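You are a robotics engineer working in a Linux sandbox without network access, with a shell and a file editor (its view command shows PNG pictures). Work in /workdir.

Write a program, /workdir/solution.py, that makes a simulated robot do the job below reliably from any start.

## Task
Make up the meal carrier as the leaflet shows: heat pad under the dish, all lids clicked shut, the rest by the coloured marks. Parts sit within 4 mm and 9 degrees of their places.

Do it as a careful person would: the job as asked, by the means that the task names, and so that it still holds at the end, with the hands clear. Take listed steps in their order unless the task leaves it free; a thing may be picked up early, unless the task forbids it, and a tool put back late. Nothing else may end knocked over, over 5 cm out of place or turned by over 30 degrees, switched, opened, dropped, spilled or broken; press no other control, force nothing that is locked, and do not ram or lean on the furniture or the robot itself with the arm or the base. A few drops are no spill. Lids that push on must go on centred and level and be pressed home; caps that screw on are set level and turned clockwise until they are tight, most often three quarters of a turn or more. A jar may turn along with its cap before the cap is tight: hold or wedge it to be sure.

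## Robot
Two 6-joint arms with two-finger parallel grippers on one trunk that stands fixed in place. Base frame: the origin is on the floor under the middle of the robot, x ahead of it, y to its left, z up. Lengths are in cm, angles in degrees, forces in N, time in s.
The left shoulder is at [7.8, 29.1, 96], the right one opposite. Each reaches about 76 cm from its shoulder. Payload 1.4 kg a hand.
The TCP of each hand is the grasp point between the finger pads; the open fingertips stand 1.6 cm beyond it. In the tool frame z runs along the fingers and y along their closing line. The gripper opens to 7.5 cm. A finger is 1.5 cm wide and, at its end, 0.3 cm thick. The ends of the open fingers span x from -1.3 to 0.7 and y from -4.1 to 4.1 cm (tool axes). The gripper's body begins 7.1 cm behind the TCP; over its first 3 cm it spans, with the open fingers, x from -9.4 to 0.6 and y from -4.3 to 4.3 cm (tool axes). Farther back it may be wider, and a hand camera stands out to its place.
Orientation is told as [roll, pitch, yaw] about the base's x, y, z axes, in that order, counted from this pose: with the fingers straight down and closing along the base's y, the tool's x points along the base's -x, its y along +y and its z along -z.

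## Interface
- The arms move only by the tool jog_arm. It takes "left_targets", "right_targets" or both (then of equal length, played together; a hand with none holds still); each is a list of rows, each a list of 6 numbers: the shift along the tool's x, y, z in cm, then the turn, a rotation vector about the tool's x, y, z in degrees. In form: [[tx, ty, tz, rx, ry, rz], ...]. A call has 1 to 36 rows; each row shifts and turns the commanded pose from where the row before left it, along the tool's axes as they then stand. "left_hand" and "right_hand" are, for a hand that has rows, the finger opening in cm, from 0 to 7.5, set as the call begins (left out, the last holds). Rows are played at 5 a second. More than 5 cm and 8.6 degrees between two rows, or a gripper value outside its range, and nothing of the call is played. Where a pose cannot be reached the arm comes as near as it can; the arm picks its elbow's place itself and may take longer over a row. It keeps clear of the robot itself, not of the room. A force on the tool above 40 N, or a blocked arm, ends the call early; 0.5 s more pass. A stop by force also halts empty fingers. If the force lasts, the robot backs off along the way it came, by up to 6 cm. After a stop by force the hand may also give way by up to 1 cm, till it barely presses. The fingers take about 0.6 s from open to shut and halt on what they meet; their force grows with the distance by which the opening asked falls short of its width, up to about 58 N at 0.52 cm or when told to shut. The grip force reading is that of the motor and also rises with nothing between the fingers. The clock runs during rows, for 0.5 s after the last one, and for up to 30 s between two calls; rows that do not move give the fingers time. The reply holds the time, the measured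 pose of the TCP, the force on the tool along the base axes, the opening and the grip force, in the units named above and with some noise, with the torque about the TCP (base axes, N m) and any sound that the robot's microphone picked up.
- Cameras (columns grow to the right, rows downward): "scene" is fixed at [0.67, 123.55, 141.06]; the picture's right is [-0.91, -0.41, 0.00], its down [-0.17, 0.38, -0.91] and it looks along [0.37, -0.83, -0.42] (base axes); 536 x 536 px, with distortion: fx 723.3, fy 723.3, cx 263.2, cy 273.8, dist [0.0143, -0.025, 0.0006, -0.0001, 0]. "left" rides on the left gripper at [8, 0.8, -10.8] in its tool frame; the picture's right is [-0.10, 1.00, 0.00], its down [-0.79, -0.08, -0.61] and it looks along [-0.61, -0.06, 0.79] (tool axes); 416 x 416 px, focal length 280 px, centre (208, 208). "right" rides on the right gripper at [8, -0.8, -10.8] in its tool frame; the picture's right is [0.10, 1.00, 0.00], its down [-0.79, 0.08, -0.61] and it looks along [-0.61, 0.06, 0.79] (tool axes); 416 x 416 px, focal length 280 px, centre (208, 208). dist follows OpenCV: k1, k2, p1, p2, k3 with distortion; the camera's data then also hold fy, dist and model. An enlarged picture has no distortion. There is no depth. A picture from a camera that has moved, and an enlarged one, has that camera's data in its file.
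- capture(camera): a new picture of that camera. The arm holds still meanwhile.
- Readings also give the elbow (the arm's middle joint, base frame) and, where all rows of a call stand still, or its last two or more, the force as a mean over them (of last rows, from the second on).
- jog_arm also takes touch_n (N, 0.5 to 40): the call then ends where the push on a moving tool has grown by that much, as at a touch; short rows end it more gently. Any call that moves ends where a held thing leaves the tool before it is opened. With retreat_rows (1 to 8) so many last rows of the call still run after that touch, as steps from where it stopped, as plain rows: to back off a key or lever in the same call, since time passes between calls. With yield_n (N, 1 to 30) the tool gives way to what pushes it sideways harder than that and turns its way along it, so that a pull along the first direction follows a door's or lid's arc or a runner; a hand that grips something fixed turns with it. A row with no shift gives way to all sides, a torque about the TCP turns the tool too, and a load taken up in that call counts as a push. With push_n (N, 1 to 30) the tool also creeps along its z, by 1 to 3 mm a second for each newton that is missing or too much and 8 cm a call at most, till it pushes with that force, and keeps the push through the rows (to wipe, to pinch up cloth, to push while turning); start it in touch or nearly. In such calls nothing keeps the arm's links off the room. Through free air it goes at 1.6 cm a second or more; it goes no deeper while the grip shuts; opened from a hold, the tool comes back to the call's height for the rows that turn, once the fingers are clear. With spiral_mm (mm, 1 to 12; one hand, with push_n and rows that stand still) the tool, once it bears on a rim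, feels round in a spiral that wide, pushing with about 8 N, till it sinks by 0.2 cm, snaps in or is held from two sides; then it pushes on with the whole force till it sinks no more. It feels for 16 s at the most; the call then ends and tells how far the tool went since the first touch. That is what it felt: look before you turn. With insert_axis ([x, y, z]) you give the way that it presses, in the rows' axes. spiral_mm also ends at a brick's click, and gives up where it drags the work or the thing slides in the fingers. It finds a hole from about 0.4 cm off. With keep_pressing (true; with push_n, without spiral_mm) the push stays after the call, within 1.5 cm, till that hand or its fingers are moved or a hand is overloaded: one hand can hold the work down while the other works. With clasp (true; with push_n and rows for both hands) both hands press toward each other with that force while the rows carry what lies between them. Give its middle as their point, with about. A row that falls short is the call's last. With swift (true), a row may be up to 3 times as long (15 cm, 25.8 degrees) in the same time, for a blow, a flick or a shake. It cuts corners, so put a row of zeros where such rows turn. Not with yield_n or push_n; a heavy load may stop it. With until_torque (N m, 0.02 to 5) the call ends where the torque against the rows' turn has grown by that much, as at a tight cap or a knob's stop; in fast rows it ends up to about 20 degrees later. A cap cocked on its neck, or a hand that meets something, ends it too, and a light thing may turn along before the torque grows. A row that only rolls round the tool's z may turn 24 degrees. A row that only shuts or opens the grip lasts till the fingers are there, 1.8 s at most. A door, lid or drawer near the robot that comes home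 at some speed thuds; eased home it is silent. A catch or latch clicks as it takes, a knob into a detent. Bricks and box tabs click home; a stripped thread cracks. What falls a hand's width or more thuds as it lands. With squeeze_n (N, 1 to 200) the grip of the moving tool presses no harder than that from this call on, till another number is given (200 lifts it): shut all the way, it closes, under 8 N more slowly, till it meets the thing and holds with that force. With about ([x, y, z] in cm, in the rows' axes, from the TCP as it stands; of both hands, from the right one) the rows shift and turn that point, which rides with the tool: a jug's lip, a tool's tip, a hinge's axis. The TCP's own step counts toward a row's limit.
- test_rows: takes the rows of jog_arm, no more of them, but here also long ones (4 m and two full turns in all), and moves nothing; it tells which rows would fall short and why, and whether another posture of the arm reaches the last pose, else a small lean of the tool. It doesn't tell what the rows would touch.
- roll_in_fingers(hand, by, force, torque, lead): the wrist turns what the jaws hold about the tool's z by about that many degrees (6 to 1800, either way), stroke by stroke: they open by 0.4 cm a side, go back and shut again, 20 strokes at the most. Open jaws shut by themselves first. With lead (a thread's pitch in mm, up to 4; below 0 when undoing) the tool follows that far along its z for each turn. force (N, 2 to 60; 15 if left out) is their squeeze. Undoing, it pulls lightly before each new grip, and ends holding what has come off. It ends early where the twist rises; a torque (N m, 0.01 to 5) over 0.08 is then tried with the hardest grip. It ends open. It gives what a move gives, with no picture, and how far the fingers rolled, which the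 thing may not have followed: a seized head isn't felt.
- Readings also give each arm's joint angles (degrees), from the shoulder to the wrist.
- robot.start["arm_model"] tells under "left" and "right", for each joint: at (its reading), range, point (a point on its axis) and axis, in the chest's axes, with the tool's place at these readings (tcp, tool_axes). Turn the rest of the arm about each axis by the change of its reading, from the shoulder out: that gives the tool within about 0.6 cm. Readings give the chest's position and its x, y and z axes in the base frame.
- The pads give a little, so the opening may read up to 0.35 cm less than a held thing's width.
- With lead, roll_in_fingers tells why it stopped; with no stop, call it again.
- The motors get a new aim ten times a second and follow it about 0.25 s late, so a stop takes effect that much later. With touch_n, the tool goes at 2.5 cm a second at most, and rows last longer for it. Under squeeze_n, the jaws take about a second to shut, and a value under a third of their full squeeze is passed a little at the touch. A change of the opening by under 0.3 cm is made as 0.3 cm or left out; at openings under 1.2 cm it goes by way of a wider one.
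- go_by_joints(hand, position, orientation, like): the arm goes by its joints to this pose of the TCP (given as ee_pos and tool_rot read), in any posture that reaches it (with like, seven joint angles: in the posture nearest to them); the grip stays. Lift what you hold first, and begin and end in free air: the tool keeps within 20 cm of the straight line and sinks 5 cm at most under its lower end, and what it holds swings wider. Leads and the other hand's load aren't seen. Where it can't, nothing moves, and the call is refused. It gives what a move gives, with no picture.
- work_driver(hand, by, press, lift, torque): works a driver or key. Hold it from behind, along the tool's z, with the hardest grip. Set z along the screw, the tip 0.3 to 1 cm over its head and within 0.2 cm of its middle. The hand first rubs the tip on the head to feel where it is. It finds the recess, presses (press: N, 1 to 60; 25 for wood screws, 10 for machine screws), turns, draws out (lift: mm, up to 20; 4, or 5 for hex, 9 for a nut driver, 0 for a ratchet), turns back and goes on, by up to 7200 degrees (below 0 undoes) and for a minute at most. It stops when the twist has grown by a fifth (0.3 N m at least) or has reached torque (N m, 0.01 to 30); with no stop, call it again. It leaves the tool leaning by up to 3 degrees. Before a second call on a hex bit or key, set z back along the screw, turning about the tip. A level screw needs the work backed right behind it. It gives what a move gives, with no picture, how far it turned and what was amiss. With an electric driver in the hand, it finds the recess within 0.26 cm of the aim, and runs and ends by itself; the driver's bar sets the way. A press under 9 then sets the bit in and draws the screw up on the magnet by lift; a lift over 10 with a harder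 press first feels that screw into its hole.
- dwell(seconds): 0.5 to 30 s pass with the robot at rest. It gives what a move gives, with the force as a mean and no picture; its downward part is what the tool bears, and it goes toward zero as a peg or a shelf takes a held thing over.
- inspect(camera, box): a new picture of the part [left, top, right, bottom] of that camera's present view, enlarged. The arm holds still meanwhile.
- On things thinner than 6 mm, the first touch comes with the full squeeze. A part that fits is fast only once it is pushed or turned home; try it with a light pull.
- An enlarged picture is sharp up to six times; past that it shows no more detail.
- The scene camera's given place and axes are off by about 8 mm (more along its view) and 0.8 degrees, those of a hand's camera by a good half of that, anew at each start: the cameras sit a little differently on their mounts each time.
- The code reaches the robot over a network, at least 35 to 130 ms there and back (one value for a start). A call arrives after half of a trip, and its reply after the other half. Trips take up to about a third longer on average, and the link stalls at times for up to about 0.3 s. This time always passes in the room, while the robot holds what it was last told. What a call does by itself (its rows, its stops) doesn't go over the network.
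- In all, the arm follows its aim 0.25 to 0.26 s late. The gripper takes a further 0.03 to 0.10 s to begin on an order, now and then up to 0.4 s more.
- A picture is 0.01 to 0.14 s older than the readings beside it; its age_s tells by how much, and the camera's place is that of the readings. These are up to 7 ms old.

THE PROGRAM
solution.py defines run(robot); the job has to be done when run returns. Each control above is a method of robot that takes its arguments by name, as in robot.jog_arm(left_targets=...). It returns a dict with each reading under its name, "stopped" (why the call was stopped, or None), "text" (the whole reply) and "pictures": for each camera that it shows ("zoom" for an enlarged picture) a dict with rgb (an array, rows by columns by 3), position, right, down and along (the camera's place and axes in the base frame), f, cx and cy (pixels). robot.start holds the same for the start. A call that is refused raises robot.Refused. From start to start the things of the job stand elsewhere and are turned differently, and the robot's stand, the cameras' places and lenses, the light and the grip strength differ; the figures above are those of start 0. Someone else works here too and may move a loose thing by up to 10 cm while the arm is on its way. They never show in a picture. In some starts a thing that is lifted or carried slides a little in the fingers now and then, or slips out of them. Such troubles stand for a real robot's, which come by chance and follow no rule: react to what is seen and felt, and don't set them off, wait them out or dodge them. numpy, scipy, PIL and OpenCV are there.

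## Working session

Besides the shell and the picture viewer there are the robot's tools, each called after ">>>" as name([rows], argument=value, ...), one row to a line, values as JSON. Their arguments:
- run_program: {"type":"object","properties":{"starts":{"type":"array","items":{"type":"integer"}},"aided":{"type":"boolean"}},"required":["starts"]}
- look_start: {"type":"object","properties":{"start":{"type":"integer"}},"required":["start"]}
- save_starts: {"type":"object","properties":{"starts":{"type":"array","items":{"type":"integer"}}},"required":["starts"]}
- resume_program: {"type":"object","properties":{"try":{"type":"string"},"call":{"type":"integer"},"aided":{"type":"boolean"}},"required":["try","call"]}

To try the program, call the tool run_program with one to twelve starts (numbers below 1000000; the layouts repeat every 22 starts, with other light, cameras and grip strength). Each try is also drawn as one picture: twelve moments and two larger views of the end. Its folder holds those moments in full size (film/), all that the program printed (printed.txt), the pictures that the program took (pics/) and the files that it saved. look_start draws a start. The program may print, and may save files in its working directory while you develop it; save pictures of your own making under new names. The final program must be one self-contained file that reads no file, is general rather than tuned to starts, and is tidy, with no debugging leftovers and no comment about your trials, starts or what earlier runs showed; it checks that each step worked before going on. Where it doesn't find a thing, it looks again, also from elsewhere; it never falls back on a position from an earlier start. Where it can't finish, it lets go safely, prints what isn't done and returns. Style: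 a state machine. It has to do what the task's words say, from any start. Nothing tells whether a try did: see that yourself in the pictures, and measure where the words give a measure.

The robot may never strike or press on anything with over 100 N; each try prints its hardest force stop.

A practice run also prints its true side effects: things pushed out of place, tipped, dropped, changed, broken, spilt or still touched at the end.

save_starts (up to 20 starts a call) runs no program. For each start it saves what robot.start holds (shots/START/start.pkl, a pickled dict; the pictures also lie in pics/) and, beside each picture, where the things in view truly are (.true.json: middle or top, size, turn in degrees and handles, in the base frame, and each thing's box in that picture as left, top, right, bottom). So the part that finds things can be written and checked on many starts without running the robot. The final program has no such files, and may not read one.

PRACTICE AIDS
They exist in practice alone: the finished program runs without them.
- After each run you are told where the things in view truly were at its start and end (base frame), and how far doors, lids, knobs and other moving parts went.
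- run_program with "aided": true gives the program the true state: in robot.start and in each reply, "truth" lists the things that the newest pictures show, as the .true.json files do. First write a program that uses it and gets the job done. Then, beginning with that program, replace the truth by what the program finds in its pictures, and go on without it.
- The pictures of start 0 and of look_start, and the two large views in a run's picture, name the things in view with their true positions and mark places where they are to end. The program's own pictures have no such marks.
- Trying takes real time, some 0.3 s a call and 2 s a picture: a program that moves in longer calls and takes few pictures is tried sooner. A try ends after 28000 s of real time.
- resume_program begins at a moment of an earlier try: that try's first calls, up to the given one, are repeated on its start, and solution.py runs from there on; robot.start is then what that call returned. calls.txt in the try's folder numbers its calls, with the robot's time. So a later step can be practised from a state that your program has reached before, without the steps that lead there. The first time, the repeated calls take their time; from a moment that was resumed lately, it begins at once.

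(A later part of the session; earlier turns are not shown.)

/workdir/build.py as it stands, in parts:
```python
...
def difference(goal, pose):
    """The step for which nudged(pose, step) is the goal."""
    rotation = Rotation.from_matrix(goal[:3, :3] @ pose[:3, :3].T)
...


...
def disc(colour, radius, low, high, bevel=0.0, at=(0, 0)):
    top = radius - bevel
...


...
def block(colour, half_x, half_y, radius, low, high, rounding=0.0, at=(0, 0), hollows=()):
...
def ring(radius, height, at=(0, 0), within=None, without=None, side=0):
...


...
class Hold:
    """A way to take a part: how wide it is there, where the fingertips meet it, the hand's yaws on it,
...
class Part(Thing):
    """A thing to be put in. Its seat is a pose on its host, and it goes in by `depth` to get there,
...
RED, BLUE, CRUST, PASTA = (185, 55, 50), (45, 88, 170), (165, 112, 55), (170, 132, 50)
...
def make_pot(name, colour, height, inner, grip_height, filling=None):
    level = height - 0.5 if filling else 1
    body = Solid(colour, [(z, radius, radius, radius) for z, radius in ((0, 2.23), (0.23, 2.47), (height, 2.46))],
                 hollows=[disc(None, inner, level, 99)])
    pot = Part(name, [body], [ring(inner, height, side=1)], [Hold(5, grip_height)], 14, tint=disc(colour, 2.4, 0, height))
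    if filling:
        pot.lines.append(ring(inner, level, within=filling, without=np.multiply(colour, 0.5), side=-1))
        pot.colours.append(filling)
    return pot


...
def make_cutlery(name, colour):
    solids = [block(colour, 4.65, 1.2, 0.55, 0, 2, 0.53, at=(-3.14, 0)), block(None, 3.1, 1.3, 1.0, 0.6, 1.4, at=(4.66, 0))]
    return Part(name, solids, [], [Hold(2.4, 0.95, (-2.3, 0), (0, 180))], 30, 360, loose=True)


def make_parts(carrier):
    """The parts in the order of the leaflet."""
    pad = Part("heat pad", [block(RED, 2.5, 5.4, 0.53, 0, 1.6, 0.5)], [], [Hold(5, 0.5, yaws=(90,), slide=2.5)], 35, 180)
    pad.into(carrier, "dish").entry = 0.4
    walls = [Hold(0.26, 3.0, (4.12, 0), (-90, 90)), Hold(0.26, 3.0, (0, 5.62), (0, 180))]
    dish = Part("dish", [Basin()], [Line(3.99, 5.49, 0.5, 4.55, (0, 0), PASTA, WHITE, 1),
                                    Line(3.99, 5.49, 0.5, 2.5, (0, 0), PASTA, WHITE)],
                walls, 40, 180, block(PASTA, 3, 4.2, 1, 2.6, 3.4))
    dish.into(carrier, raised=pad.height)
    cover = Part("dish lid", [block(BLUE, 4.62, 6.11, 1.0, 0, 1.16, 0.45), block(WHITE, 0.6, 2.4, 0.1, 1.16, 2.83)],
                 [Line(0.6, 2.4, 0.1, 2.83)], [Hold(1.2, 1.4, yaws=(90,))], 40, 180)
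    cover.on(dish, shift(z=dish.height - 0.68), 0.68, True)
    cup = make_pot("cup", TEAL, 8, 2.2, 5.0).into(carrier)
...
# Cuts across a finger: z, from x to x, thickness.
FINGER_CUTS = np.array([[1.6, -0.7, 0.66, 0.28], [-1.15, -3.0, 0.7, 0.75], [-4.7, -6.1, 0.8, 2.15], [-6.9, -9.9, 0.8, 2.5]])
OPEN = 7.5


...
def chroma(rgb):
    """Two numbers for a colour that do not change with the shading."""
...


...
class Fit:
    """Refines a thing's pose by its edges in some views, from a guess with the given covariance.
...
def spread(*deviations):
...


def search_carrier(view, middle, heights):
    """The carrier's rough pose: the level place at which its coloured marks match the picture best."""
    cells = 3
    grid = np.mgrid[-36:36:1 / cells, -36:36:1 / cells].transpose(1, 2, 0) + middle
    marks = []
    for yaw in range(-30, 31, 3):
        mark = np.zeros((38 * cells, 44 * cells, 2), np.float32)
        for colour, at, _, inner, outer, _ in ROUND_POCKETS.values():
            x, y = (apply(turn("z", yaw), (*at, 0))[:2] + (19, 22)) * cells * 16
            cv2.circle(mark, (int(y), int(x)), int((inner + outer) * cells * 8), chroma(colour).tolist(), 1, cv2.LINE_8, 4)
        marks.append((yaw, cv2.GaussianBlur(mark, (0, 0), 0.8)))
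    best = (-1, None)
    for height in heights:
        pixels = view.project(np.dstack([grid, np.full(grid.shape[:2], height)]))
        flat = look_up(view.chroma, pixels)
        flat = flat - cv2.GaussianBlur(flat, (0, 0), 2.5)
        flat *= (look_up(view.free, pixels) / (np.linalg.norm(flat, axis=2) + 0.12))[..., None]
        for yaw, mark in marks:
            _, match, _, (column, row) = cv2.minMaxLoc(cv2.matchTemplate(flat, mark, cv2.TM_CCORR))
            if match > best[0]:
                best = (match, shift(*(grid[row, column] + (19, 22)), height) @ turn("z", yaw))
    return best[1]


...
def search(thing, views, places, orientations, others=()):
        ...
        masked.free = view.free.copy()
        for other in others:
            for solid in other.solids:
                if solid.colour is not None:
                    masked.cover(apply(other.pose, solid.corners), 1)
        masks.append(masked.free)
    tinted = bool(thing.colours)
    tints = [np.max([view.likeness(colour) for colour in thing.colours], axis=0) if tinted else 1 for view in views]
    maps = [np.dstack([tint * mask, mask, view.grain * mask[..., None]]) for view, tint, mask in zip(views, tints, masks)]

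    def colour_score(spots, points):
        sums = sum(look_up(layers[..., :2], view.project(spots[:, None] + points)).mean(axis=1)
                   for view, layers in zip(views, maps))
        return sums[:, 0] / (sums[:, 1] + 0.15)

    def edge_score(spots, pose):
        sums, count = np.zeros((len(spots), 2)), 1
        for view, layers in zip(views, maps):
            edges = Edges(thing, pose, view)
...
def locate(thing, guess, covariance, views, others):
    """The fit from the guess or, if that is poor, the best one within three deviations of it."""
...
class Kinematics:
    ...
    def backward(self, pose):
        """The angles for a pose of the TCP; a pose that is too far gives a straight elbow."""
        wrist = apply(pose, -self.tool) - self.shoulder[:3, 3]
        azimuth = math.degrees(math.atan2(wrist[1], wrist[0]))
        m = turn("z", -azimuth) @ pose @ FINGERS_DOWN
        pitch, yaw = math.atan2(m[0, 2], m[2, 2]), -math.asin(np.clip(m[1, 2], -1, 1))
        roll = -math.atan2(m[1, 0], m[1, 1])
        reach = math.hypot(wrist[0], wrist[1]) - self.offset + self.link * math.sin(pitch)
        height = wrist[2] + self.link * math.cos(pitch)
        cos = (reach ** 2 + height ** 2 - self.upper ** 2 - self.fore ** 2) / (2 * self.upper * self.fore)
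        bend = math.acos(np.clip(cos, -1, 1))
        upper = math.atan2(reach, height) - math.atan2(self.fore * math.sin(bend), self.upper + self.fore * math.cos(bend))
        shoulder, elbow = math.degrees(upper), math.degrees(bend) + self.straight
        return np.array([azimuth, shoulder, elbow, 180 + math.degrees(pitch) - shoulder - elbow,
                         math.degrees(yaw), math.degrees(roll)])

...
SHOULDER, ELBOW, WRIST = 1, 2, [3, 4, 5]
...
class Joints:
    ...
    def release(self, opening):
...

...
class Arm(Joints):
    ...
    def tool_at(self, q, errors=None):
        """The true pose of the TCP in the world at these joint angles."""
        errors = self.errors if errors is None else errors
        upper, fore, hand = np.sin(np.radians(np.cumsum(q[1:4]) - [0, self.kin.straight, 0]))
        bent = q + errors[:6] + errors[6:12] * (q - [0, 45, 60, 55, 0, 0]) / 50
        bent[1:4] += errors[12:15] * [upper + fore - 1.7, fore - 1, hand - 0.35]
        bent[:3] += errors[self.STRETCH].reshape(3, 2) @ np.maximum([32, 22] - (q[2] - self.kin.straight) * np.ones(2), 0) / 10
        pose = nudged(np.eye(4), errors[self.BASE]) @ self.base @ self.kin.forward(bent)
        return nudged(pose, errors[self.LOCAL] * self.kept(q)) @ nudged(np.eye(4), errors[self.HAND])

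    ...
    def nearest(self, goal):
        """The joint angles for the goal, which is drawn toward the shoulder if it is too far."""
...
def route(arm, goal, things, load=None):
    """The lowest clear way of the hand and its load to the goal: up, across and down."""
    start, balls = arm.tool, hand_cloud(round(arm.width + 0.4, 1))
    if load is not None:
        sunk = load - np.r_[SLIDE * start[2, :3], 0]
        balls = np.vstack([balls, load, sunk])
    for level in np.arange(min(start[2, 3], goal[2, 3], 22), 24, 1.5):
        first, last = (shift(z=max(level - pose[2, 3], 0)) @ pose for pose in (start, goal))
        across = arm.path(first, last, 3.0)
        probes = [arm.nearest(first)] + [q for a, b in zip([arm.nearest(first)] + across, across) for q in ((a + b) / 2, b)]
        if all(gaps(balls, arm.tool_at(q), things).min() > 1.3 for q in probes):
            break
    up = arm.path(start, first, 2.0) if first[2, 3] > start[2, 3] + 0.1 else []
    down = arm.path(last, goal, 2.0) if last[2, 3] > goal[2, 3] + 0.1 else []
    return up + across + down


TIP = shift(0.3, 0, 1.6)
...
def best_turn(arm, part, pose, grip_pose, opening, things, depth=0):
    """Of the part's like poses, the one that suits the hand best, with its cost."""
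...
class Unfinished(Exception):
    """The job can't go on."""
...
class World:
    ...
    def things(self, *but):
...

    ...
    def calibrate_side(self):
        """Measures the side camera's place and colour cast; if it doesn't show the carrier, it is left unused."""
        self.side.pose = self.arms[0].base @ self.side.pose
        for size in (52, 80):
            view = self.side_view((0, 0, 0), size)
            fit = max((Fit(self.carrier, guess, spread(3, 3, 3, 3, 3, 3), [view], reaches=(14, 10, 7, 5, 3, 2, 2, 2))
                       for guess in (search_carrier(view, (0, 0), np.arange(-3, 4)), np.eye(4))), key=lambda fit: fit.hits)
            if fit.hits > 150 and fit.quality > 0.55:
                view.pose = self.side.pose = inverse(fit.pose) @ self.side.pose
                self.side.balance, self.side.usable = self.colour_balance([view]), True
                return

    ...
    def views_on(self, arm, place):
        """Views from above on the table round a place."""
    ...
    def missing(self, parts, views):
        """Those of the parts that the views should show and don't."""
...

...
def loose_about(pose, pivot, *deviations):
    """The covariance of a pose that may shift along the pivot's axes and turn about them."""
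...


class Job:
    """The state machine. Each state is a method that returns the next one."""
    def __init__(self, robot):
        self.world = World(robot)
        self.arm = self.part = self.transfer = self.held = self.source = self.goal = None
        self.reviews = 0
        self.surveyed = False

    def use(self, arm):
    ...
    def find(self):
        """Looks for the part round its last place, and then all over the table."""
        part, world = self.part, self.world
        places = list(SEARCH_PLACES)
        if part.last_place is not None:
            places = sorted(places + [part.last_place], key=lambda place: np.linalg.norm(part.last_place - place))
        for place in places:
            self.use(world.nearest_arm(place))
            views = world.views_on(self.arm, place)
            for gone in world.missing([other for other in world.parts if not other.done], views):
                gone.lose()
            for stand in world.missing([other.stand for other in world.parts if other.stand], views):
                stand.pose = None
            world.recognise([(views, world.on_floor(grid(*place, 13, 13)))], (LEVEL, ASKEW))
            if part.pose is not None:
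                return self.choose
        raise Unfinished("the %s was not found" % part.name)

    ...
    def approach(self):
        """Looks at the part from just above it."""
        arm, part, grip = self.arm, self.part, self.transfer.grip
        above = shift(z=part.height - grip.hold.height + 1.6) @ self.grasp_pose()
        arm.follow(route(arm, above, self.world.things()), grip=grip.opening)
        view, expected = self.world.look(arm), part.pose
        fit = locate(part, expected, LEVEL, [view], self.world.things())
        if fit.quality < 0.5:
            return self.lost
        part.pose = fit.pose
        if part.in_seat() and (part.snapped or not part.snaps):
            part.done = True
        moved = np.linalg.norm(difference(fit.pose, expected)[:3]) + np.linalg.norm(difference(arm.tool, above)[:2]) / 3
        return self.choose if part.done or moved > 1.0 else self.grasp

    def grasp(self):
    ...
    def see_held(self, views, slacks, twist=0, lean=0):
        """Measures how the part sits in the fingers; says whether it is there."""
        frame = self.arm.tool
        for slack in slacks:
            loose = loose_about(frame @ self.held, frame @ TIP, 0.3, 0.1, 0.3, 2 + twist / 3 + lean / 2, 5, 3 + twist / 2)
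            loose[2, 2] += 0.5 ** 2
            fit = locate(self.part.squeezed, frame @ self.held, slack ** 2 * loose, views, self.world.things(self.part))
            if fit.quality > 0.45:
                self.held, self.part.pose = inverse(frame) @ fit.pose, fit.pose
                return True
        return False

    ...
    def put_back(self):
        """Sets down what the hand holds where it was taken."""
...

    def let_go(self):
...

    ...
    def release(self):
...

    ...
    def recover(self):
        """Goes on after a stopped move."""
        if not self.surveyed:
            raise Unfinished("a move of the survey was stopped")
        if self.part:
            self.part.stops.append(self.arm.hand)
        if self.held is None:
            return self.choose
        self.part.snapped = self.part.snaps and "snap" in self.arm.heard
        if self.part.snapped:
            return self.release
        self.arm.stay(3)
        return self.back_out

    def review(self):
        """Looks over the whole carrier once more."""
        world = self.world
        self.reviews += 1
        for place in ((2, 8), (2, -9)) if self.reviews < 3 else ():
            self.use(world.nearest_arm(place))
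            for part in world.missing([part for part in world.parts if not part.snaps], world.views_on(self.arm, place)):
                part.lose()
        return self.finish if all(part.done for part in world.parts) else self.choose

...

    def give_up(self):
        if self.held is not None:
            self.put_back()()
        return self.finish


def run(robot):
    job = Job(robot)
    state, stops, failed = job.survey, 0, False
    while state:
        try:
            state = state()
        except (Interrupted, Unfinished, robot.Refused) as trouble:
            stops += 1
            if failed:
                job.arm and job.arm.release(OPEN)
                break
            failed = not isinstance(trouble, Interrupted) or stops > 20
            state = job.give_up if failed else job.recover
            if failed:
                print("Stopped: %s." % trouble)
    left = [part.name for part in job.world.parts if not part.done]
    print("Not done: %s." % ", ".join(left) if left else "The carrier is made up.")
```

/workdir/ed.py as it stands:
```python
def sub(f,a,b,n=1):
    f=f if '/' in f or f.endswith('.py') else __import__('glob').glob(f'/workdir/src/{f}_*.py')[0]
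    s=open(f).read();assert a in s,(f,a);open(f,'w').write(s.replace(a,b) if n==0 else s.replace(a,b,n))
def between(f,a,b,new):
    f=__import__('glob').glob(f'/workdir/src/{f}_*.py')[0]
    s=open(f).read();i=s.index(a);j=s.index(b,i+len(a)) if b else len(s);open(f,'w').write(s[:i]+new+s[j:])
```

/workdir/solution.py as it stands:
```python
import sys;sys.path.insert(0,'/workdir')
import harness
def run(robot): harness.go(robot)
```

```bash
cd /workdir && python3 - <<'E'
from ed import *
sub('b','''    pot = Part(name, [body], [ring(inner, height, side=1)], [Hold(5, grip_height)], 14, tint=disc(colour, 2.4, 0, height))
''','''    pot = Part(name, [body], [ring(inner, height, side=1)], [Hold(5, grip_height)], 14,
               tint=disc(colour, 2.4, 0, height))
''')
sub('b','''    solids = [block(colour, 4.65, 1.2, 0.55, 0, 2, 0.53, at=(-3.14, 0)), block(None, 3.1, 1.3, 1.0, 0.6, 1.4, at=(4.66, 0))]
    return Part(name, solids, [], ''','''    handle = block(colour, 4.65, 1.2, 0.55, 0, 2, 0.53, at=(-3.14, 0))
    head = block(None, 3.1, 1.3, 1.0, 0.6, 1.4, at=(4.66, 0))
    return Part(name, [handle, head], [], ''')
sub('b','''    pad = Part("heat pad", [block(RED, 2.5, 5.4, 0.53, 0, 1.6, 0.5)], [], [Hold(5, 0.5, yaws=(90,), slide=2.5)], 35, 180)
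''','''    pad = Part("heat pad", [block(RED, 2.5, 5.4, 0.53, 0, 1.6, 0.5)], [],
               [Hold(5, 0.5, yaws=(90,), slide=2.5)], 35, 180)
''')
sub('b','''FINGER_CUTS = np.array([[1.6, -0.7, 0.66, 0.28], [-1.15, -3.0, 0.7, 0.75], [-4.7, -6.1, 0.8, 2.15], [-6.9, -9.9, 0.8, 2.5]])
''','''FINGER_CUTS = np.array([[1.6, -0.7, 0.66, 0.28], [-1.15, -3.0, 0.7, 0.75],
                        [-4.7, -6.1, 0.8, 2.15], [-6.9, -9.9, 0.8, 2.5]])
''')
sub('c','''            cv2.circle(mark, (int(y), int(x)), int((inner + outer) * cells * 8), chroma(colour).tolist(), 1, cv2.LINE_8, 4)
''','''            radius = int((inner + outer) * cells * 8)
            cv2.circle(mark, (int(y), int(x)), radius, chroma(colour).tolist(), 1, cv2.LINE_8, 4)
''')
sub('c','''    maps = [np.dstack([tint * mask, mask, view.grain * mask[..., None]]) for view, tint, mask in zip(views, tints, masks)]
''','''    maps = [np.dstack([tint * mask, mask, view.grain * mask[..., None]])
            for view, tint, mask in zip(views, tints, masks)]
''')
sub('d','''        upper = math.atan2(reach, height) - math.atan2(self.fore * math.sin(bend), self.upper + self.fore * math.cos(bend))
''','''        upper = (math.atan2(reach, height)
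                 - math.atan2(self.fore * math.sin(bend), self.upper + self.fore * math.cos(bend)))
''')
sub('f','''        bent[:3] += errors[self.STRETCH].reshape(3, 2) @ np.maximum([32, 22] - (q[2] - self.kin.straight) * np.ones(2), 0) / 10
''','''        stretch = np.maximum(np.array([32, 22]) - (q[ELBOW] - self.kin.straight), 0) / 10
        bent[:3] += errors[self.STRETCH].reshape(3, 2) @ stretch
''')
sub('g','''        probes = [arm.nearest(first)] + [q for a, b in zip([arm.nearest(first)] + across, across) for q in ((a + b) / 2, b)]
''','''        ends = [arm.nearest(first)] + across
        probes = ends + [(a + b) / 2 for a, b in zip(ends, across)]
''')
sub('h','''            fit = max((Fit(self.carrier, guess, spread(3, 3, 3, 3, 3, 3), [view], reaches=(14, 10, 7, 5, 3, 2, 2, 2))
                       for guess in (search_carrier(view, (0, 0), np.arange(-3, 4)), np.eye(4))), key=lambda fit: fit.hits)
''','''            fits = [Fit(self.carrier, guess, spread(3, 3, 3, 3, 3, 3), [view], reaches=(14, 10, 7, 5, 3, 2, 2, 2))
                    for guess in (search_carrier(view, (0, 0), np.arange(-3, 4)), np.eye(4))]
            fit = max(fits, key=lambda fit: fit.hits)
''')
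sub('i','''        moved = np.linalg.norm(difference(fit.pose, expected)[:3]) + np.linalg.norm(difference(arm.tool, above)[:2]) / 3
''','''        moved = np.linalg.norm(difference(fit.pose, expected)[:3])
        moved += np.linalg.norm(difference(arm.tool, above)[:2]) / 3
''')
sub('i','''            loose = loose_about(frame @ self.held, frame @ TIP, 0.3, 0.1, 0.3, 2 + twist / 3 + lean / 2, 5, 3 + twist / 2)
            loose[2, 2] += 0.5 ** 2
            fit = locate(self.part.squeezed, frame @ self.held, slack ** 2 * loose, views, self.world.things(self.part))
''','''            loose = loose_about(guess, frame @ TIP, 0.3, 0.1, 0.3, 2 + twist / 3 + lean / 2, 5, 3 + twist / 2)
            loose[2, 2] += 0.5 ** 2
            fit = locate(self.part.squeezed, guess, slack ** 2 * loose, views, self.world.things(self.part))
''')
sub('i','''        frame = self.arm.tool
        for slack in slacks:''','''        frame = self.arm.tool
        guess = frame @ self.held
        for slack in slacks:''')
sub('i','''            for part in world.missing([part for part in world.parts if not part.snaps], world.views_on(self.arm, place)):
''','''            views = world.views_on(self.arm, place)
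            for part in world.missing([part for part in world.parts if not part.snaps], views):
''')
sub('i','''        self.reviews = 0
        self.surveyed = False
''','''        self.reviews = self.stops = self.failures = 0
        self.surveyed = False
''')
sub('i','''        if not self.surveyed:
            raise Unfinished("a move of the survey was stopped")
''','')
between('i','''    def give_up(self):''',None,'''    def give_up(self):
        if self.held is not None:
            self.put_back()()
        return self.finish

    def abandon(self):
        if self.held is not None:
            self.arm.release(OPEN)

    def after(self, trouble):
        """The state that follows a trouble: the job goes on after a stopped move, and ends after anything else."""
        self.stops += 1
        if isinstance(trouble, Interrupted) and self.surveyed and self.stops <= 20 and not self.failures:
            return self.recover
        print("Stopped: %s." % trouble)
        self.failures += 1
        return {1: self.give_up, 2: self.abandon}.get(self.failures)


def run(robot):
    job = Job(robot)
    state = job.survey
    while state:
        try:
            state = state()
        except (Interrupted, Unfinished, robot.Refused) as trouble:
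            state = job.after(trouble)
    left = [part.name for part in job.world.parts if not part.done]
    print("Not done: %s." % ", ".join(left) if left else "The carrier is made up.")
''')
E
python3 mk.py; awk 'length>120{print FILENAME": "FNR": "$0}' build.py; cat mk.py; python3 -c "import build"; grep -n "^# -----" -B3 -A2 build.py | head -80
```

```text
build.py: 1625:         return best_turn(self.arm, self.part, self.part.pose, grip.pose, grip.opening, self.world.things())[1] @ grip.pose
import glob
def text(): return '\n\n\n'.join(open(f).read().strip('\n') for f in sorted(glob.glob('/workdir/src/*.py')))+'\n'
if __name__=='__main__': open('/workdir/build.py','w').write(text())
16-from scipy.spatial.transform import Rotation
17-
18-
19:# ---------------------------------------------------------------- poses
20-
21-def shift(x=0.0, y=0.0, z=0.0):
--
72-FINGERS_DOWN = turn("y", 180)
73-
74-
75:# ---------------------------------------------------------------- shapes
76-
77-def outline(half_x, half_y, radius, per_corner=12):
--
411-    return Thing("fingers", [], lines)
412-
413-
414:# ---------------------------------------------------------------- seeing
415-
416-def chroma(rgb):
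--
705-    return best
706-
707-
708:# ---------------------------------------------------------------- the arms
709-
710-class Kinematics:
--
1147-    return nudged(pose, [0, 0, 0, 0, 0, -yaw]), yaw
1148-
1149-
1150:# ---------------------------------------------------------------- planning
1151-
1152-@lru_cache(maxsize=None)
--
1281-                    self.cost, self.grip = grip.cost + take + put, grip
1282-
1283-
1284:# ---------------------------------------------------------------- what is where
1285-
1286-class Unfinished(Exception):
--
1543-        return transfer
1544-
1545-
1546:# ---------------------------------------------------------------- the job
1547-
1548-FINGERTIP = shift(0.6, 0, 1.6)
```

```bash
cd /workdir && python3 - <<'E'
from ed import *
sub('i','''        return best_turn(self.arm, self.part, self.part.pose, grip.pose, grip.opening, self.world.things())[1] @ grip.pose
''','''        _, pose = best_turn(self.arm, self.part, self.part.pose, grip.pose, grip.opening, self.world.things())
        return pose @ grip.pose
''')
sub('i','''            self.put_back()()
''','''            self.put_back()
            self.let_go()
''')
E
python3 mk.py && python3 -c "import build" && cp build.py solution.py
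```

```text
(no output)
```

>>> run_program(starts=[100,101,102,103,104,105,106,107,108,109,110,111])

```text
start 100: the program ran to its end; ended at 1220 s after 698 calls; force stops 0; side effects: none; picture: runs/036_start100/film.png
truly, at the start (base frame, cm): meal carrier middle [51.8, 5.4, 77.8], turned -91.0 degrees; heat pad middle [63.8, 33.1, 77.2], turned -91.0 degrees; dinner dish middle [43.1, 33.5, 78.7], turned -91.0 degrees; finger roll middle [62.2, 45.5, 78.4], turned -91.0 degrees; easy grip fork middle [46.8, 48.2, 77.4], turned -1.0 degrees; easy grip spoon middle [46.7, 43.0, 77.4], turned -1.0 degrees; soup pot middle [48.9, -27.6, 78.9], turned -91.0 degrees; pea pot middle [48.8, -35.9, 78.9], turned -91.0 degrees; custard pot middle [49.0, -19.3, 78.9], turned -91.0 degrees; feeding cup middle [57.1, -36.0, 80.4], turned -91.0 degrees; drinking straw middle [64.5, -36.8, 83.1], turned -91.0 degrees; butter portion middle [56.5, -18.7, 77.3], turned -91.0 degrees; jam portion middle [63.3, -18.8, 77.3], turned -91.0 degrees; little salt pot middle [60.4, -22.9, 78.6], turned -91.0 degrees; little pepper pot middle [64.6, -26.0, 78.6], turned -91.0 degrees; diet peg middle [64.6, -31.3, 78.3], turned -91.0 degrees
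truly, at the end (base frame, cm): meal carrier middle [51.8, 5.4, 77.8], turned -91.0 degrees; dinner dish middle [51.1, 15.6, 80.5], turned -91.0 degrees; finger roll middle [50.9, 4.6, 80.4], turned -91.0 degrees; easy grip fork middle [42.3, 14.4, 79.8], turned -90.0 degrees; easy grip spoon middle [42.1, -3.2, 79.8], turned -91.0 degrees; soup pot middle [60.7, 18.9, 79.9], turned -27.0 degrees; pea pot middle [60.8, 10.6, 79.9], turned -35.0 degrees; custard pot middle [60.6, 2.4, 79.9], turned -58.0 degrees; feeding cup middle [60.5, -7.2, 81.0], turned -65.0 degrees; drinking straw middle [60.5, -7.2, 84.3], turned -65.0 degrees; butter portion middle [53.5, -2.9, 79.7], turned -97.0 degrees; jam portion middle [48.0, -2.7, 79.7], turned -100.0 degrees; little salt pot middle [54.7, -9.4, 80.2], turned -102.0 degrees; little pepper pot middle [50.9, -9.4, 80.2], turned -63.0 degrees; diet peg middle [46.9, -9.3, 79.7], turned -64.0 degrees; dish lid middle [51.1, 15.6, 83.6], turned 89.0 degrees
The carrier is made up.

start 101: the program ran to its end; ended at 1211 s after 698 calls; force stops 0; side effects: none; picture: runs/036_start101/film.png
truly, at the start (base frame, cm): meal carrier middle [48.2, 8.9, 77.8], turned -91.0 degrees; heat pad middle [60.3, 36.6, 77.2], turned -91.0 degrees; dinner dish middle [39.6, 37.1, 78.7], turned -91.0 degrees; finger roll middle [58.7, 49.0, 78.4], turned -91.0 degrees; easy grip fork middle [43.2, 51.7, 77.4], turned -1.0 degrees; easy grip spoon middle [43.2, 46.5, 77.4], turned -1.0 degrees; soup pot middle [45.4, -24.1, 78.9], turned -91.0 degrees; pea pot middle [45.3, -32.4, 78.9], turned -91.0 degrees; custard pot middle [45.5, -15.8, 78.9], turned -91.0 degrees; feeding cup middle [53.6, -32.5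, 80.4], turned -91.0 degrees; drinking straw middle [61.0, -33.2, 83.1], turned -91.0 degrees; butter portion middle [53.0, -15.2, 77.3], turned -91.0 degrees; jam portion middle [59.8, -15.2, 77.3], turned -91.0 degrees; little salt pot middle [56.9, -19.4, 78.6], turned -91.0 degrees; little pepper pot middle [61.0, -22.4, 78.6], turned -91.0 degrees; diet peg middle [61.1, -27.7, 78.3], turned -91.0 degrees
truly, at the end (base frame, cm): meal carrier middle [48.2, 8.9, 77.8], turned -91.0 degrees; dinner dish middle [47.5, 19.2, 80.5], turned -91.0 degrees; finger roll middle [47.4, 8.2, 80.4], turned -91.0 degrees; easy grip fork middle [38.8, 17.9, 79.8], turned -89.0 degrees; easy grip spoon middle [38.6, 0.1, 79.8], turned -90.0 degrees; soup pot middle [57.3, 22.3, 79.9], turned -43.0 degrees; pea pot middle [57.2, 14.1, 79.9], turned -19.0 degrees; custard pot middle [57.1, 6.0, 79.9], turned -76.0 degrees; feeding cup middle [57.0, -3.6, 81.0], turned -59.0 degrees; drinking straw middle [57.0, -3.6, 84.2], turned -65.0 degrees; butter portion middle [50.0, 0.7, 79.7], turned -58.0 degrees; jam portion middle [44.4, 0.8, 79.7], turned -76.0 degrees; little salt pot middle [51.1, -5.8, 80.2], turned -105.0 degrees; little pepper pot middle [47.3, -5.8, 80.2], turned -71.0 degrees; diet peg middle [43.3, -5.7, 79.7], turned -87.0 degrees; dish lid middle [47.5, 19.2, 83.6], turned 89.0 degrees
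The carrier is made up.

start 102: the program ran to its end; ended at 1357 s after 775 calls; force stops 0; side effects: none; picture: runs/036_start102/film.png
truly, at the start (base frame, cm): meal carrier middle [51.8, 5.4, 77.8], turned -91.0 degrees; heat pad middle [63.8, 33.1, 77.2], turned -91.0 degrees; dinner dish middle [43.1, 33.5, 78.7], turned -91.0 degrees; finger roll middle [62.2, 45.5, 78.4], turned -91.0 degrees; easy grip fork middle [46.8, 48.2, 77.4], turned -1.0 degrees; easy grip spoon middle [46.7, 43.0, 77.4], turned -1.0 degrees; soup pot middle [48.9, -27.6, 78.9], turned -91.0 degrees; pea pot middle [48.8, -35.9, 78.9], turned -91.0 degrees; custard pot middle [49.0, -19.3, 78.9], turned -91.0 degrees; feeding cup middle [57.1, -36.0, 80.4], turned -91.0 degrees; drinking straw middle [64.5, -36.8, 83.1], turned -91.0 degrees; butter portion middle [56.5, -18.7, 77.3], turned -91.0 degrees; jam portion middle [63.3, -18.8, 77.3], turned -91.0 degrees; little salt pot middle [60.4, -22.9, 78.6], turned -91.0 degrees; little pepper pot middle [64.6, -26.0, 78.6], turned -91.0 degrees; diet peg middle [64.6, -31.3, 78.3], turned -91.0 degrees
truly, at the end (base frame, cm): meal carrier middle [51.8, 5.4, 77.8], turned -91.0 degrees; dinner dish middle [51.1, 15.8, 80.5], turned -91.0 degrees; finger roll middle [50.9, 4.6, 80.4], turned -91.0 degrees; easy grip fork middle [42.3, 14.2, 79.8], turned -90.0 degrees; easy grip spoon middle [41.9, -3.3, 79.8], turned -91.0 degrees; soup pot middle [60.9, 18.7, 79.9], turned -42.0 degrees; pea pot middle [60.8, 10.5, 79.9], turned -33.0 degrees; custard pot middle [60.5, 2.3, 79.9], turned -78.0 degrees; feeding cup middle [60.4, -7.2, 81.0], turned -63.0 degrees; drinking straw middle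 [60.3, -7.2, 84.3], turned -64.0 degrees; butter portion middle [53.6, -2.8, 79.7], turned -96.0 degrees; jam portion middle [47.9, -2.7, 79.7], turned -96.0 degrees; little salt pot middle [54.7, -9.4, 80.2], turned -105.0 degrees; little pepper pot middle [50.8, -9.4, 80.2], turned -60.0 degrees; diet peg middle [46.9, -9.3, 79.7], turned -71.0 degrees; dish lid middle [51.1, 15.8, 83.6], turned 89.0 degrees
The carrier is made up.

start 103: the program ran to its end; ended at 1182 s after 675 calls; force stops 0; side effects: none; picture: runs/036_start103/film.png
truly, at the start (base frame, cm): meal carrier middle [48.2, 8.9, 77.8], turned -91.0 degrees; heat pad middle [60.3, 36.6, 77.2], turned -91.0 degrees; dinner dish middle [39.6, 37.0, 78.7], turned -91.0 degrees; finger roll middle [58.7, 49.0, 78.4], turned -91.0 degrees; easy grip fork middle [43.3, 51.7, 77.4], turned -1.0 degrees; easy grip spoon middle [43.2, 46.5, 77.4], turned -1.0 degrees; soup pot middle [45.4, -24.1, 78.9], turned -91.0 degrees; pea pot middle [45.3, -32.4, 78.9], turned -91.0 degrees; custard pot middle [45.5, -15.8, 78.9], turned -91.0 degrees; feeding cup middle [53.6, -32.5, 80.4], turned -91.0 degrees; drinking straw middle [61.0, -33.3, 83.1], turned -91.0 degrees; butter portion middle [53.0, -15.2, 77.3], turned -91.0 degrees; jam portion middle [59.8, -15.3, 77.3], turned -91.0 degrees; little salt pot middle [56.9, -19.4, 78.6], turned -91.0 degrees; little pepper pot middle [61.0, -22.5, 78.6], turned -91.0 degrees; diet peg middle [61.1, -27.8, 78.3], turned -91.0 degrees
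truly, at the end (base frame, cm): meal carrier middle [48.3, 8.9, 77.8], turned -91.0 degrees; heat pad middle [47.5, 19.1, 77.4], turned 89.0 degrees; dinner dish middle [47.6, 19.1, 80.5], turned -91.0 degrees; finger roll middle [47.4, 8.2, 80.4], turned -91.0 degrees; easy grip fork middle [38.9, 17.7, 79.8], turned -91.0 degrees; easy grip spoon middle [38.5, 0.1, 79.8], turned -91.0 degrees; soup pot middle [57.4, 22.2, 79.9], turned -121.0 degrees; pea pot middle [57.3, 14.0, 79.9], turned -24.0 degrees; custard pot middle [57.1, 5.7, 79.9], turned -61.0 degrees; feeding cup middle [57.0, -3.7, 81.0], turned -66.0 degrees; drinking straw middle [56.9, -3.7, 84.3], turned -57.0 degrees; butter portion middle [50.1, 0.8, 79.7], turned -67.0 degrees; jam portion middle [44.4, 0.9, 79.7], turned -107.0 degrees; little salt pot middle [51.2, -5.9, 80.2], turned -99.0 degrees; little pepper pot middle [47.4, -5.8, 80.2], turned -60.0 degrees; diet peg middle [43.3, -5.8, 79.7], turned -91.0 degrees
The carrier is made up.

start 104: the program ran to its end; ended at 1330 s after 752 calls; force stops 0; side effects: none; picture: runs/036_start104/film.png
truly, at the start (base frame, cm): meal carrier middle [51.8, 5.4, 77.8], turned -91.0 degrees; heat pad middle [63.8, 33.1, 77.2], turned -91.0 degrees; dinner dish middle [43.1, 33.5, 78.7], turned -91.0 degrees; finger roll middle [62.2, 45.5, 78.4], turned -91.0 degrees; easy grip fork middle [46.8, 48.2, 77.4], turned -1.0 degrees; easy grip spoon middle [46.7, 43.0, 77.4], turned -1.0 degrees; soup pot middle [48.9, -27.6, 78.9], turned -91.0 degrees; pea pot middle [48.8, -35.9, 78.9], turned -91.0 degrees; custard pot middle [49.0, -19.3, 78.9], turned -91.0 degrees; feeding cup middle [57.1, -36.0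, 80.4], turned -91.0 degrees; drinking straw middle [64.5, -36.8, 83.1], turned -91.0 degrees; butter portion middle [56.5, -18.7, 77.3], turned -91.0 degrees; jam portion middle [63.3, -18.8, 77.3], turned -91.0 degrees; little salt pot middle [60.4, -22.9, 78.6], turned -91.0 degrees; little pepper pot middle [64.6, -26.0, 78.6], turned -91.0 degrees; diet peg middle [64.6, -31.3, 78.3], turned -91.0 degrees
truly, at the end (base frame, cm): meal carrier middle [51.8, 5.4, 77.8], turned -91.0 degrees; heat pad middle [50.8, 15.8, 77.4], turned 89.0 degrees; dinner dish middle [51.1, 15.6, 80.5], turned -91.0 degrees; finger roll middle [50.9, 4.6, 80.4], turned -91.0 degrees; easy grip fork middle [42.3, 14.2, 79.8], turned -91.0 degrees; easy grip spoon middle [42.1, -3.4, 79.8], turned -92.0 degrees; soup pot middle [60.7, 18.8, 79.9], turned -31.0 degrees; pea pot middle [60.8, 10.6, 79.9], turned -27.0 degrees; custard pot middle [60.6, 2.2, 79.9], turned -51.0 degrees; feeding cup middle [60.5, -7.2, 81.0], turned -64.0 degrees; drinking straw middle [60.5, -7.2, 84.2], turned -59.0 degrees; butter portion middle [53.6, -2.8, 79.7], turned -96.0 degrees; jam portion middle [48.0, -2.7, 79.7], turned -100.0 degrees; little salt pot middle [54.7, -9.3, 80.2], turned -93.0 degrees; little pepper pot middle [50.7, -9.5, 80.2], turned -65.0 degrees; diet peg middle [46.9, -9.3, 79.7], turned -56.0 degrees
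The carrier is made up.

start 105: the program ran to its end; ended at 1190 s after 668 calls; force stops 0; side effects: none; picture: runs/036_start105/film.png
truly, at the start (base frame, cm): meal carrier middle [48.2, 8.9, 77.8], turned -91.0 degrees; heat pad middle [60.3, 36.6, 77.2], turned -91.0 degrees; dinner dish middle [39.6, 37.0, 78.7], turned -91.0 degrees; finger roll middle [58.7, 49.0, 78.4], turned -91.0 degrees; easy grip fork middle [43.3, 51.7, 77.4], turned -1.0 degrees; easy grip spoon middle [43.2, 46.5, 77.4], turned -1.0 degrees; soup pot middle [45.4, -24.1, 78.9], turned -91.0 degrees; pea pot middle [45.3, -32.4, 78.9], turned -91.0 degrees; custard pot middle [45.5, -15.8, 78.9], turned -91.0 degrees; feeding cup middle [53.6, -32.5, 80.4], turned -91.0 degrees; drinking straw middle [61.0, -33.3, 83.1], turned -91.0 degrees; butter portion middle [53.0, -15.2, 77.3], turned -91.0 degrees; jam portion middle [59.8, -15.3, 77.3], turned -91.0 degrees; little salt pot middle [56.9, -19.4, 78.6], turned -91.0 degrees; little pepper pot middle [61.0, -22.5, 78.6], turned -91.0 degrees; dish lid middle [50.9, 36.9, 77.8], turned -91.0 degrees
truly, at the end (base frame, cm): meal carrier middle [48.2, 8.9, 77.8], turned -91.0 degrees; dinner dish middle [47.5, 19.1, 80.5], turned -91.0 degrees; finger roll middle [47.2, 8.2, 80.4], turned -92.0 degrees; easy grip fork middle [38.8, 17.8, 79.8], turned -90.0 degrees; easy grip spoon middle [38.5, 0.1, 79.8], turned -91.0 degrees; soup pot middle [57.3, 22.3, 79.9], turned -118.0 degrees; pea pot middle [57.2, 14.1, 79.9], turned -33.0 degrees; custard pot middle [57.2, 5.9, 79.9], turned -60.0 degrees; feeding cup middle [57.0, -3.7, 81.0], turned -58.0 degrees; drinking straw middle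 [57.0, -3.6, 84.2], turned -56.0 degrees; butter portion middle [50.0, 0.7, 79.7], turned -96.0 degrees; jam portion middle [44.5, 0.8, 79.7], turned -97.0 degrees; little salt pot middle [51.1, -5.9, 80.2], turned -103.0 degrees; little pepper pot middle [47.3, -5.8, 80.2], turned -62.0 degrees; diet peg middle [43.2, -5.8, 79.7], turned -61.0 degrees; dish lid middle [47.5, 19.1, 83.6], turned 90.0 degrees
The carrier is made up.

start 106: the program ran to its end; ended at 869 s after 481 calls; force stops 0; side effects: none; picture: runs/036_start106/film.png
truly, at the start (base frame, cm): meal carrier middle [51.8, 5.4, 77.8], turned -91.0 degrees; heat pad middle [63.8, 33.1, 77.2], turned -91.0 degrees; dinner dish middle [43.1, 33.5, 78.7], turned -91.0 degrees; finger roll middle [62.2, 45.5, 78.4], turned -91.0 degrees; easy grip fork middle [46.8, 48.2, 77.4], turned -1.0 degrees; easy grip spoon middle [46.7, 43.0, 77.4], turned -1.0 degrees; soup pot middle [48.9, -27.6, 78.9], turned -91.0 degrees; pea pot middle [48.8, -35.9, 78.9], turned -91.0 degrees; custard pot middle [49.0, -19.3, 78.9], turned -91.0 degrees; feeding cup middle [57.1, -36.0, 80.4], turned -91.0 degrees; drinking straw middle [64.5, -36.8, 83.1], turned -91.0 degrees; butter portion middle [56.5, -18.7, 77.3], turned -91.0 degrees; jam portion middle [63.3, -18.8, 77.3], turned -91.0 degrees; little salt pot middle [60.4, -22.9, 78.6], turned -91.0 degrees; little pepper pot middle [64.6, -26.0, 78.6], turned -91.0 degrees; diet peg middle [64.6, -31.3, 78.3], turned -91.0 degrees
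truly, at the end (base frame, cm): meal carrier middle [51.8, 5.4, 77.8], turned -91.0 degrees; dinner dish middle [51.0, 15.7, 80.5], turned -91.0 degrees; finger roll middle [62.2, 45.5, 78.4], turned -91.0 degrees; easy grip fork middle [46.8, 48.2, 77.4], turned -1.0 degrees; easy grip spoon middle [46.7, 43.0, 77.4], turned -1.0 degrees; soup pot middle [60.8, 18.8, 79.9], turned -25.0 degrees; pea pot middle [60.7, 10.6, 79.9], turned -19.0 degrees; custard pot middle [60.5, 2.5, 79.9], turned -126.0 degrees; feeding cup middle [60.4, -7.2, 81.0], turned -52.0 degrees; drinking straw middle [64.8, -36.7, 83.1], turned -90.0 degrees; butter portion middle [56.7, -18.7, 77.3], turned -90.0 degrees; jam portion middle [63.5, -18.7, 77.3], turned -90.0 degrees; little salt pot middle [60.6, -22.9, 78.6], turned -90.0 degrees; little pepper pot middle [64.8, -25.9, 78.6], turned -90.0 degrees; diet peg middle [64.9, -31.2, 78.3], turned -90.0 degrees; dish lid middle [51.0, 15.7, 83.6], turned -91.0 degrees
Stopped: the snap lid was not found.
Not done: snap lid, snap lid, snap lid, straw, jam, butter, roll, peg, pepper, salt, spoon, fork.

start 107: the program ran to its end; ended at 1263 s after 706 calls; force stops 0; side effects: none; picture: runs/036_start107/film.png
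truly, at the start (base frame, cm): meal carrier middle [51.8, 5.4, 77.8], turned -91.0 degrees; heat pad middle [63.8, 33.1, 77.2], turned -91.0 degrees; dinner dish middle [43.1, 33.5, 78.7], turned -91.0 degrees; finger roll middle [62.3, 45.5, 78.4], turned -91.0 degrees; easy grip fork middle [46.8, 48.2, 77.4], turned -1.0 degrees; easy grip spoon middle [46.7, 43.0, 77.4], turned -1.0 degrees; soup pot middle [48.9, -27.6, 78.9], turned -91.0 degrees; pea pot middle [48.8, -35.9, 78.9], turned -91.0 degrees; custard pot middle [49.0, -19.3, 78.9], turned -91.0 degrees; feeding cup middle [57.1, -36.0, 80.4], turned -91.0 degrees; drinking straw middle [64.5, -36.8, 83.1], turned -91.0 degrees; butter portion middle [56.5, -18.7, 77.3], turned -91.0 degrees; jam portion middle [63.3, -18.8, 77.3], turned -91.0 degrees; little salt pot middle [60.4, -23.0, 78.6], turned -91.0 degrees; little pepper pot middle [64.6, -26.0, 78.6], turned -91.0 degrees; diet peg middle [64.6, -31.3, 78.3], turned -91.0 degrees
truly, at the end (base frame, cm): meal carrier middle [51.8, 5.4, 77.8], turned -91.0 degrees; dinner dish middle [51.0, 15.6, 80.5], turned -91.0 degrees; finger roll middle [50.9, 4.6, 80.4], turned -91.0 degrees; easy grip fork middle [42.3, 14.2, 79.8], turned -91.0 degrees; easy grip spoon middle [42.0, -3.4, 79.8], turned -91.0 degrees; soup pot middle [60.9, 18.7, 79.9], turned -39.0 degrees; pea pot middle [60.7, 10.6, 79.9], turned 0.0 degrees; custard pot middle [60.7, 2.4, 79.9], turned -59.0 degrees; feeding cup middle [60.5, -7.2, 81.0], turned -63.0 degrees; drinking straw middle [60.5, -7.2, 84.2], turned -59.0 degrees; butter portion middle [53.6, -2.8, 79.7], turned -97.0 degrees; jam portion middle [48.0, -2.8, 79.7], turned -89.0 degrees;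 little salt pot middle [54.5, -9.4, 80.2], turned -96.0 degrees; little pepper pot middle [50.9, -9.4, 80.2], turned -69.0 degrees; diet peg middle [46.8, -9.3, 79.7], turned -59.0 degrees; dish lid middle [51.0, 15.6, 83.6], turned 89.0 degrees
The carrier is made up.

start 108: the program ran to its end; ended at 1215 s after 679 calls; force stops 0; side effects: none; picture: runs/036_start108/film.png
truly, at the start (base frame, cm): meal carrier middle [51.8, 5.4, 77.8], turned -91.0 degrees; heat pad middle [63.8, 33.1, 77.2], turned -91.0 degrees; dinner dish middle [43.1, 33.5, 78.7], turned -91.0 degrees; finger roll middle [62.3, 45.5, 78.4], turned -91.0 degrees; easy grip fork middle [46.8, 48.2, 77.4], turned -1.0 degrees; easy grip spoon middle [46.7, 43.0, 77.4], turned -1.0 degrees; soup pot middle [48.9, -27.6, 78.9], turned -91.0 degrees; pea pot middle [48.8, -35.9, 78.9], turned -91.0 degrees; custard pot middle [49.0, -19.3, 78.9], turned -91.0 degrees; feeding cup middle [57.1, -36.0, 80.4], turned -91.0 degrees; drinking straw middle [64.5, -36.8, 83.1], turned -91.0 degrees; butter portion middle [56.5, -18.7, 77.3], turned -91.0 degrees; jam portion middle [63.3, -18.8, 77.3], turned -91.0 degrees; little salt pot middle [60.4, -23.0, 78.6], turned -91.0 degrees; little pepper pot middle [64.6, -26.0, 78.6], turned -91.0 degrees; diet peg middle [64.6, -31.3, 78.3], turned -91.0 degrees
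truly, at the end (base frame, cm): meal carrier middle [51.8, 5.4, 77.8], turned -91.0 degrees; heat pad middle [50.8, 15.7, 77.4], turned 89.0 degrees; dinner dish middle [51.1, 15.5, 80.5], turned -91.0 degrees; finger roll middle [50.9, 4.6, 80.4], turned -91.0 degrees; easy grip fork middle [42.3, 14.3, 79.8], turned -90.0 degrees; easy grip spoon middle [41.9, -3.4, 79.8], turned -90.0 degrees; soup pot middle [60.9, 18.7, 79.9], turned -29.0 degrees; pea pot middle [60.7, 10.6, 79.9], turned -29.0 degrees; custard pot middle [60.5, 2.3, 79.9], turned -79.0 degrees; feeding cup middle [60.5, -7.1, 81.0], turned -69.0 degrees; drinking straw middle [60.5, -7.2, 84.2], turned -55.0 degrees; butter portion middle [53.4, -2.7, 79.7], turned -96.0 degrees; jam portion middle [48.0, -2.7, 79.7], turned -91.0 degrees; little salt pot middle [54.7, -9.4, 80.2], turned -100.0 degrees; little pepper pot middle [50.8, -9.4, 80.2], turned -67.0 degrees; diet peg middle [46.8, -9.3, 79.7], turned -63.0 degrees
The carrier is made up.

start 109: the program ran to its end; ended at 1194 s after 698 calls; force stops 0; side effects: none; picture: runs/036_start109/film.png
truly, at the start (base frame, cm): meal carrier middle [51.8, 5.4, 77.8], turned -91.0 degrees; heat pad middle [63.8, 33.1, 77.2], turned -91.0 degrees; dinner dish middle [43.1, 33.5, 78.7], turned -91.0 degrees; finger roll middle [62.3, 45.5, 78.4], turned -91.0 degrees; easy grip fork middle [46.8, 48.2, 77.4], turned -1.0 degrees; easy grip spoon middle [46.7, 43.0, 77.4], turned -1.0 degrees; soup pot middle [48.9, -27.6, 78.9], turned -91.0 degrees; pea pot middle [48.8, -35.9, 78.9], turned -91.0 degrees; custard pot middle [49.0, -19.3, 78.9], turned -91.0 degrees; feeding cup middle [57.1, -36.0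, 80.4], turned -91.0 degrees; drinking straw middle [64.5, -36.8, 83.1], turned -91.0 degrees; butter portion middle [56.5, -18.7, 77.3], turned -91.0 degrees; jam portion middle [63.3, -18.8, 77.3], turned -91.0 degrees; little salt pot middle [60.4, -23.0, 78.6], turned -91.0 degrees; little pepper pot middle [64.6, -26.0, 78.6], turned -91.0 degrees; diet peg middle [64.6, -31.3, 78.3], turned -91.0 degrees
truly, at the end (base frame, cm): meal carrier middle [51.8, 5.4, 77.8], turned -91.0 degrees; dinner dish middle [51.1, 15.8, 80.5], turned -91.0 degrees; finger roll middle [50.9, 4.7, 80.4], turned -90.0 degrees; easy grip fork middle [42.3, 14.2, 79.8], turned -90.0 degrees; easy grip spoon middle [42.0, -3.4, 79.8], turned -91.0 degrees; soup pot middle [60.9, 18.8, 79.9], turned -31.0 degrees; pea pot middle [60.8, 10.5, 79.9], turned -29.0 degrees; custard pot middle [60.7, 2.3, 79.9], turned -55.0 degrees; feeding cup middle [60.5, -7.2, 81.0], turned -65.0 degrees; drinking straw middle [60.4, -7.2, 84.2], turned -57.0 degrees; butter portion middle [53.6, -2.8, 79.7], turned -97.0 degrees; jam portion middle [48.0, -2.7, 79.7], turned -90.0 degrees; little salt pot middle [54.7, -9.4, 80.2], turned -97.0 degrees; little pepper pot middle [50.8, -9.3, 80.2], turned -68.0 degrees; diet peg middle [46.7, -9.4, 79.7], turned -70.0 degrees; dish lid middle [51.1, 15.8, 83.6], turned 89.0 degrees
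The carrier is made up.

start 110: the program ran to its end; ended at 1219 s after 701 calls; force stops 0; side effects: none; picture: runs/036_start110/film.png
truly, at the start (base frame, cm): meal carrier middle [51.8, 5.4, 77.8], turned -91.0 degrees; heat pad middle [64.5, 34.6, 77.2], turned -88.0 degrees; dinner dish middle [43.8, 33.9, 78.7], turned -88.0 degrees; finger roll middle [62.3, 46.9, 78.4], turned -88.0 degrees; easy grip fork middle [46.7, 48.7, 77.4], turned 2.0 degrees; easy grip spoon middle [46.9, 43.5, 77.4], turned 2.0 degrees; soup pot middle [48.9, -27.6, 78.9], turned -91.0 degrees; pea pot middle [48.8, -35.9, 78.9], turned -91.0 degrees; custard pot middle [49.0, -19.3, 78.9], turned -91.0 degrees; feeding cup middle [57.1, -36.0, 80.4], turned -91.0 degrees; drinking straw middle [64.5, -36.8, 83.1], turned -91.0 degrees; butter portion middle [56.5, -18.7, 77.3], turned -91.0 degrees; jam portion middle [63.3, -18.8, 77.3], turned -91.0 degrees; little salt pot middle [60.4, -23.0, 78.6], turned -91.0 degrees; little pepper pot middle [64.6, -26.0, 78.6], turned -91.0 degrees; diet peg middle [64.6, -31.3, 78.3], turned -91.0 degrees
truly, at the end (base frame, cm): meal carrier middle [51.8, 5.4, 77.8], turned -91.0 degrees; dinner dish middle [51.1, 15.6, 80.5], turned -91.0 degrees; finger roll middle [50.9, 4.6, 80.4], turned -90.0 degrees; easy grip fork middle [42.2, 14.3, 79.8], turned -90.0 degrees; easy grip spoon middle [42.0, -3.3, 79.8], turned -89.0 degrees; soup pot middle [60.9, 18.8, 79.9], turned -47.0 degrees; pea pot middle [60.7, 10.6, 79.9], turned -39.0 degrees; custard pot middle [60.6, 2.4, 79.9], turned -57.0 degrees; feeding cup middle [60.5, -7.2, 81.0], turned -67.0 degrees; drinking straw middle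 [60.5, -7.2, 84.2], turned -73.0 degrees; butter portion middle [53.5, -2.9, 79.7], turned -96.0 degrees; jam portion middle [48.0, -2.7, 79.7], turned -89.0 degrees; little salt pot middle [54.5, -9.4, 80.2], turned -105.0 degrees; little pepper pot middle [50.9, -9.4, 80.2], turned -75.0 degrees; diet peg middle [46.8, -9.3, 79.7], turned -73.0 degrees; dish lid middle [51.1, 15.6, 83.6], turned 89.0 degrees
The carrier is made up.

start 111: the program ran to its end; ended at 1284 s after 738 calls; force stops 0; side effects: none; picture: runs/036_start111/film.png
truly, at the start (base frame, cm): meal carrier middle [48.2, 16.0, 77.8], turned -91.0 degrees; heat pad middle [60.3, 43.7, 77.2], turned -91.0 degrees; dinner dish middle [39.6, 44.1, 78.7], turned -91.0 degrees; finger roll middle [58.7, 56.1, 78.4], turned -91.0 degrees; easy grip fork middle [43.3, 58.8, 77.4], turned -1.0 degrees; easy grip spoon middle [43.2, 53.6, 77.4], turned -1.0 degrees; soup pot middle [45.4, -17.0, 78.9], turned -91.0 degrees; pea pot middle [45.3, -25.3, 78.9], turned -91.0 degrees; custard pot middle [45.5, -8.7, 78.9], turned -91.0 degrees; feeding cup middle [53.6, -25.4, 80.4], turned -91.0 degrees; drinking straw middle [61.0, -26.2, 83.1], turned -91.0 degrees; butter portion middle [53.0, -8.1, 77.3], turned -91.0 degrees; jam portion middle [59.8, -8.2, 77.3], turned -91.0 degrees; little salt pot middle [56.9, -12.3, 78.6], turned -91.0 degrees; little pepper pot middle [61.0, -15.4, 78.6], turned -91.0 degrees; diet peg middle [61.1, -20.7, 78.3], turned -91.0 degrees
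truly, at the end (base frame, cm): meal carrier middle [48.3, 16.0, 77.8], turned -91.0 degrees; dinner dish middle [47.6, 26.2, 80.5], turned -91.0 degrees; finger roll middle [47.3, 15.3, 80.4], turned -91.0 degrees; easy grip fork middle [38.9, 24.9, 79.8], turned -90.0 degrees; easy grip spoon middle [38.5, 7.2, 79.8], turned -90.0 degrees; soup pot middle [57.4, 29.4, 79.9], turned -42.0 degrees; pea pot middle [57.3, 21.2, 79.9], turned -33.0 degrees; custard pot middle [57.1, 12.9, 79.9], turned -65.0 degrees; feeding cup middle [57.0, 3.4, 81.0], turned -65.0 degrees; drinking straw middle [57.0, 3.5, 84.2], turned -61.0 degrees; butter portion middle [50.0, 7.8, 79.7], turned -73.0 degrees; jam portion middle [44.4, 7.9, 79.7], turned -97.0 degrees; little salt pot middle [51.1, 1.2, 80.2], turned -99.0 degrees; little pepper pot middle [47.3, 1.2, 80.2], turned -66.0 degrees; diet peg middle [43.3, 1.3, 79.7], turned -63.0 degrees; dish lid middle [47.6, 26.2, 83.6], turned 89.0 degrees
The carrier is made up.
```

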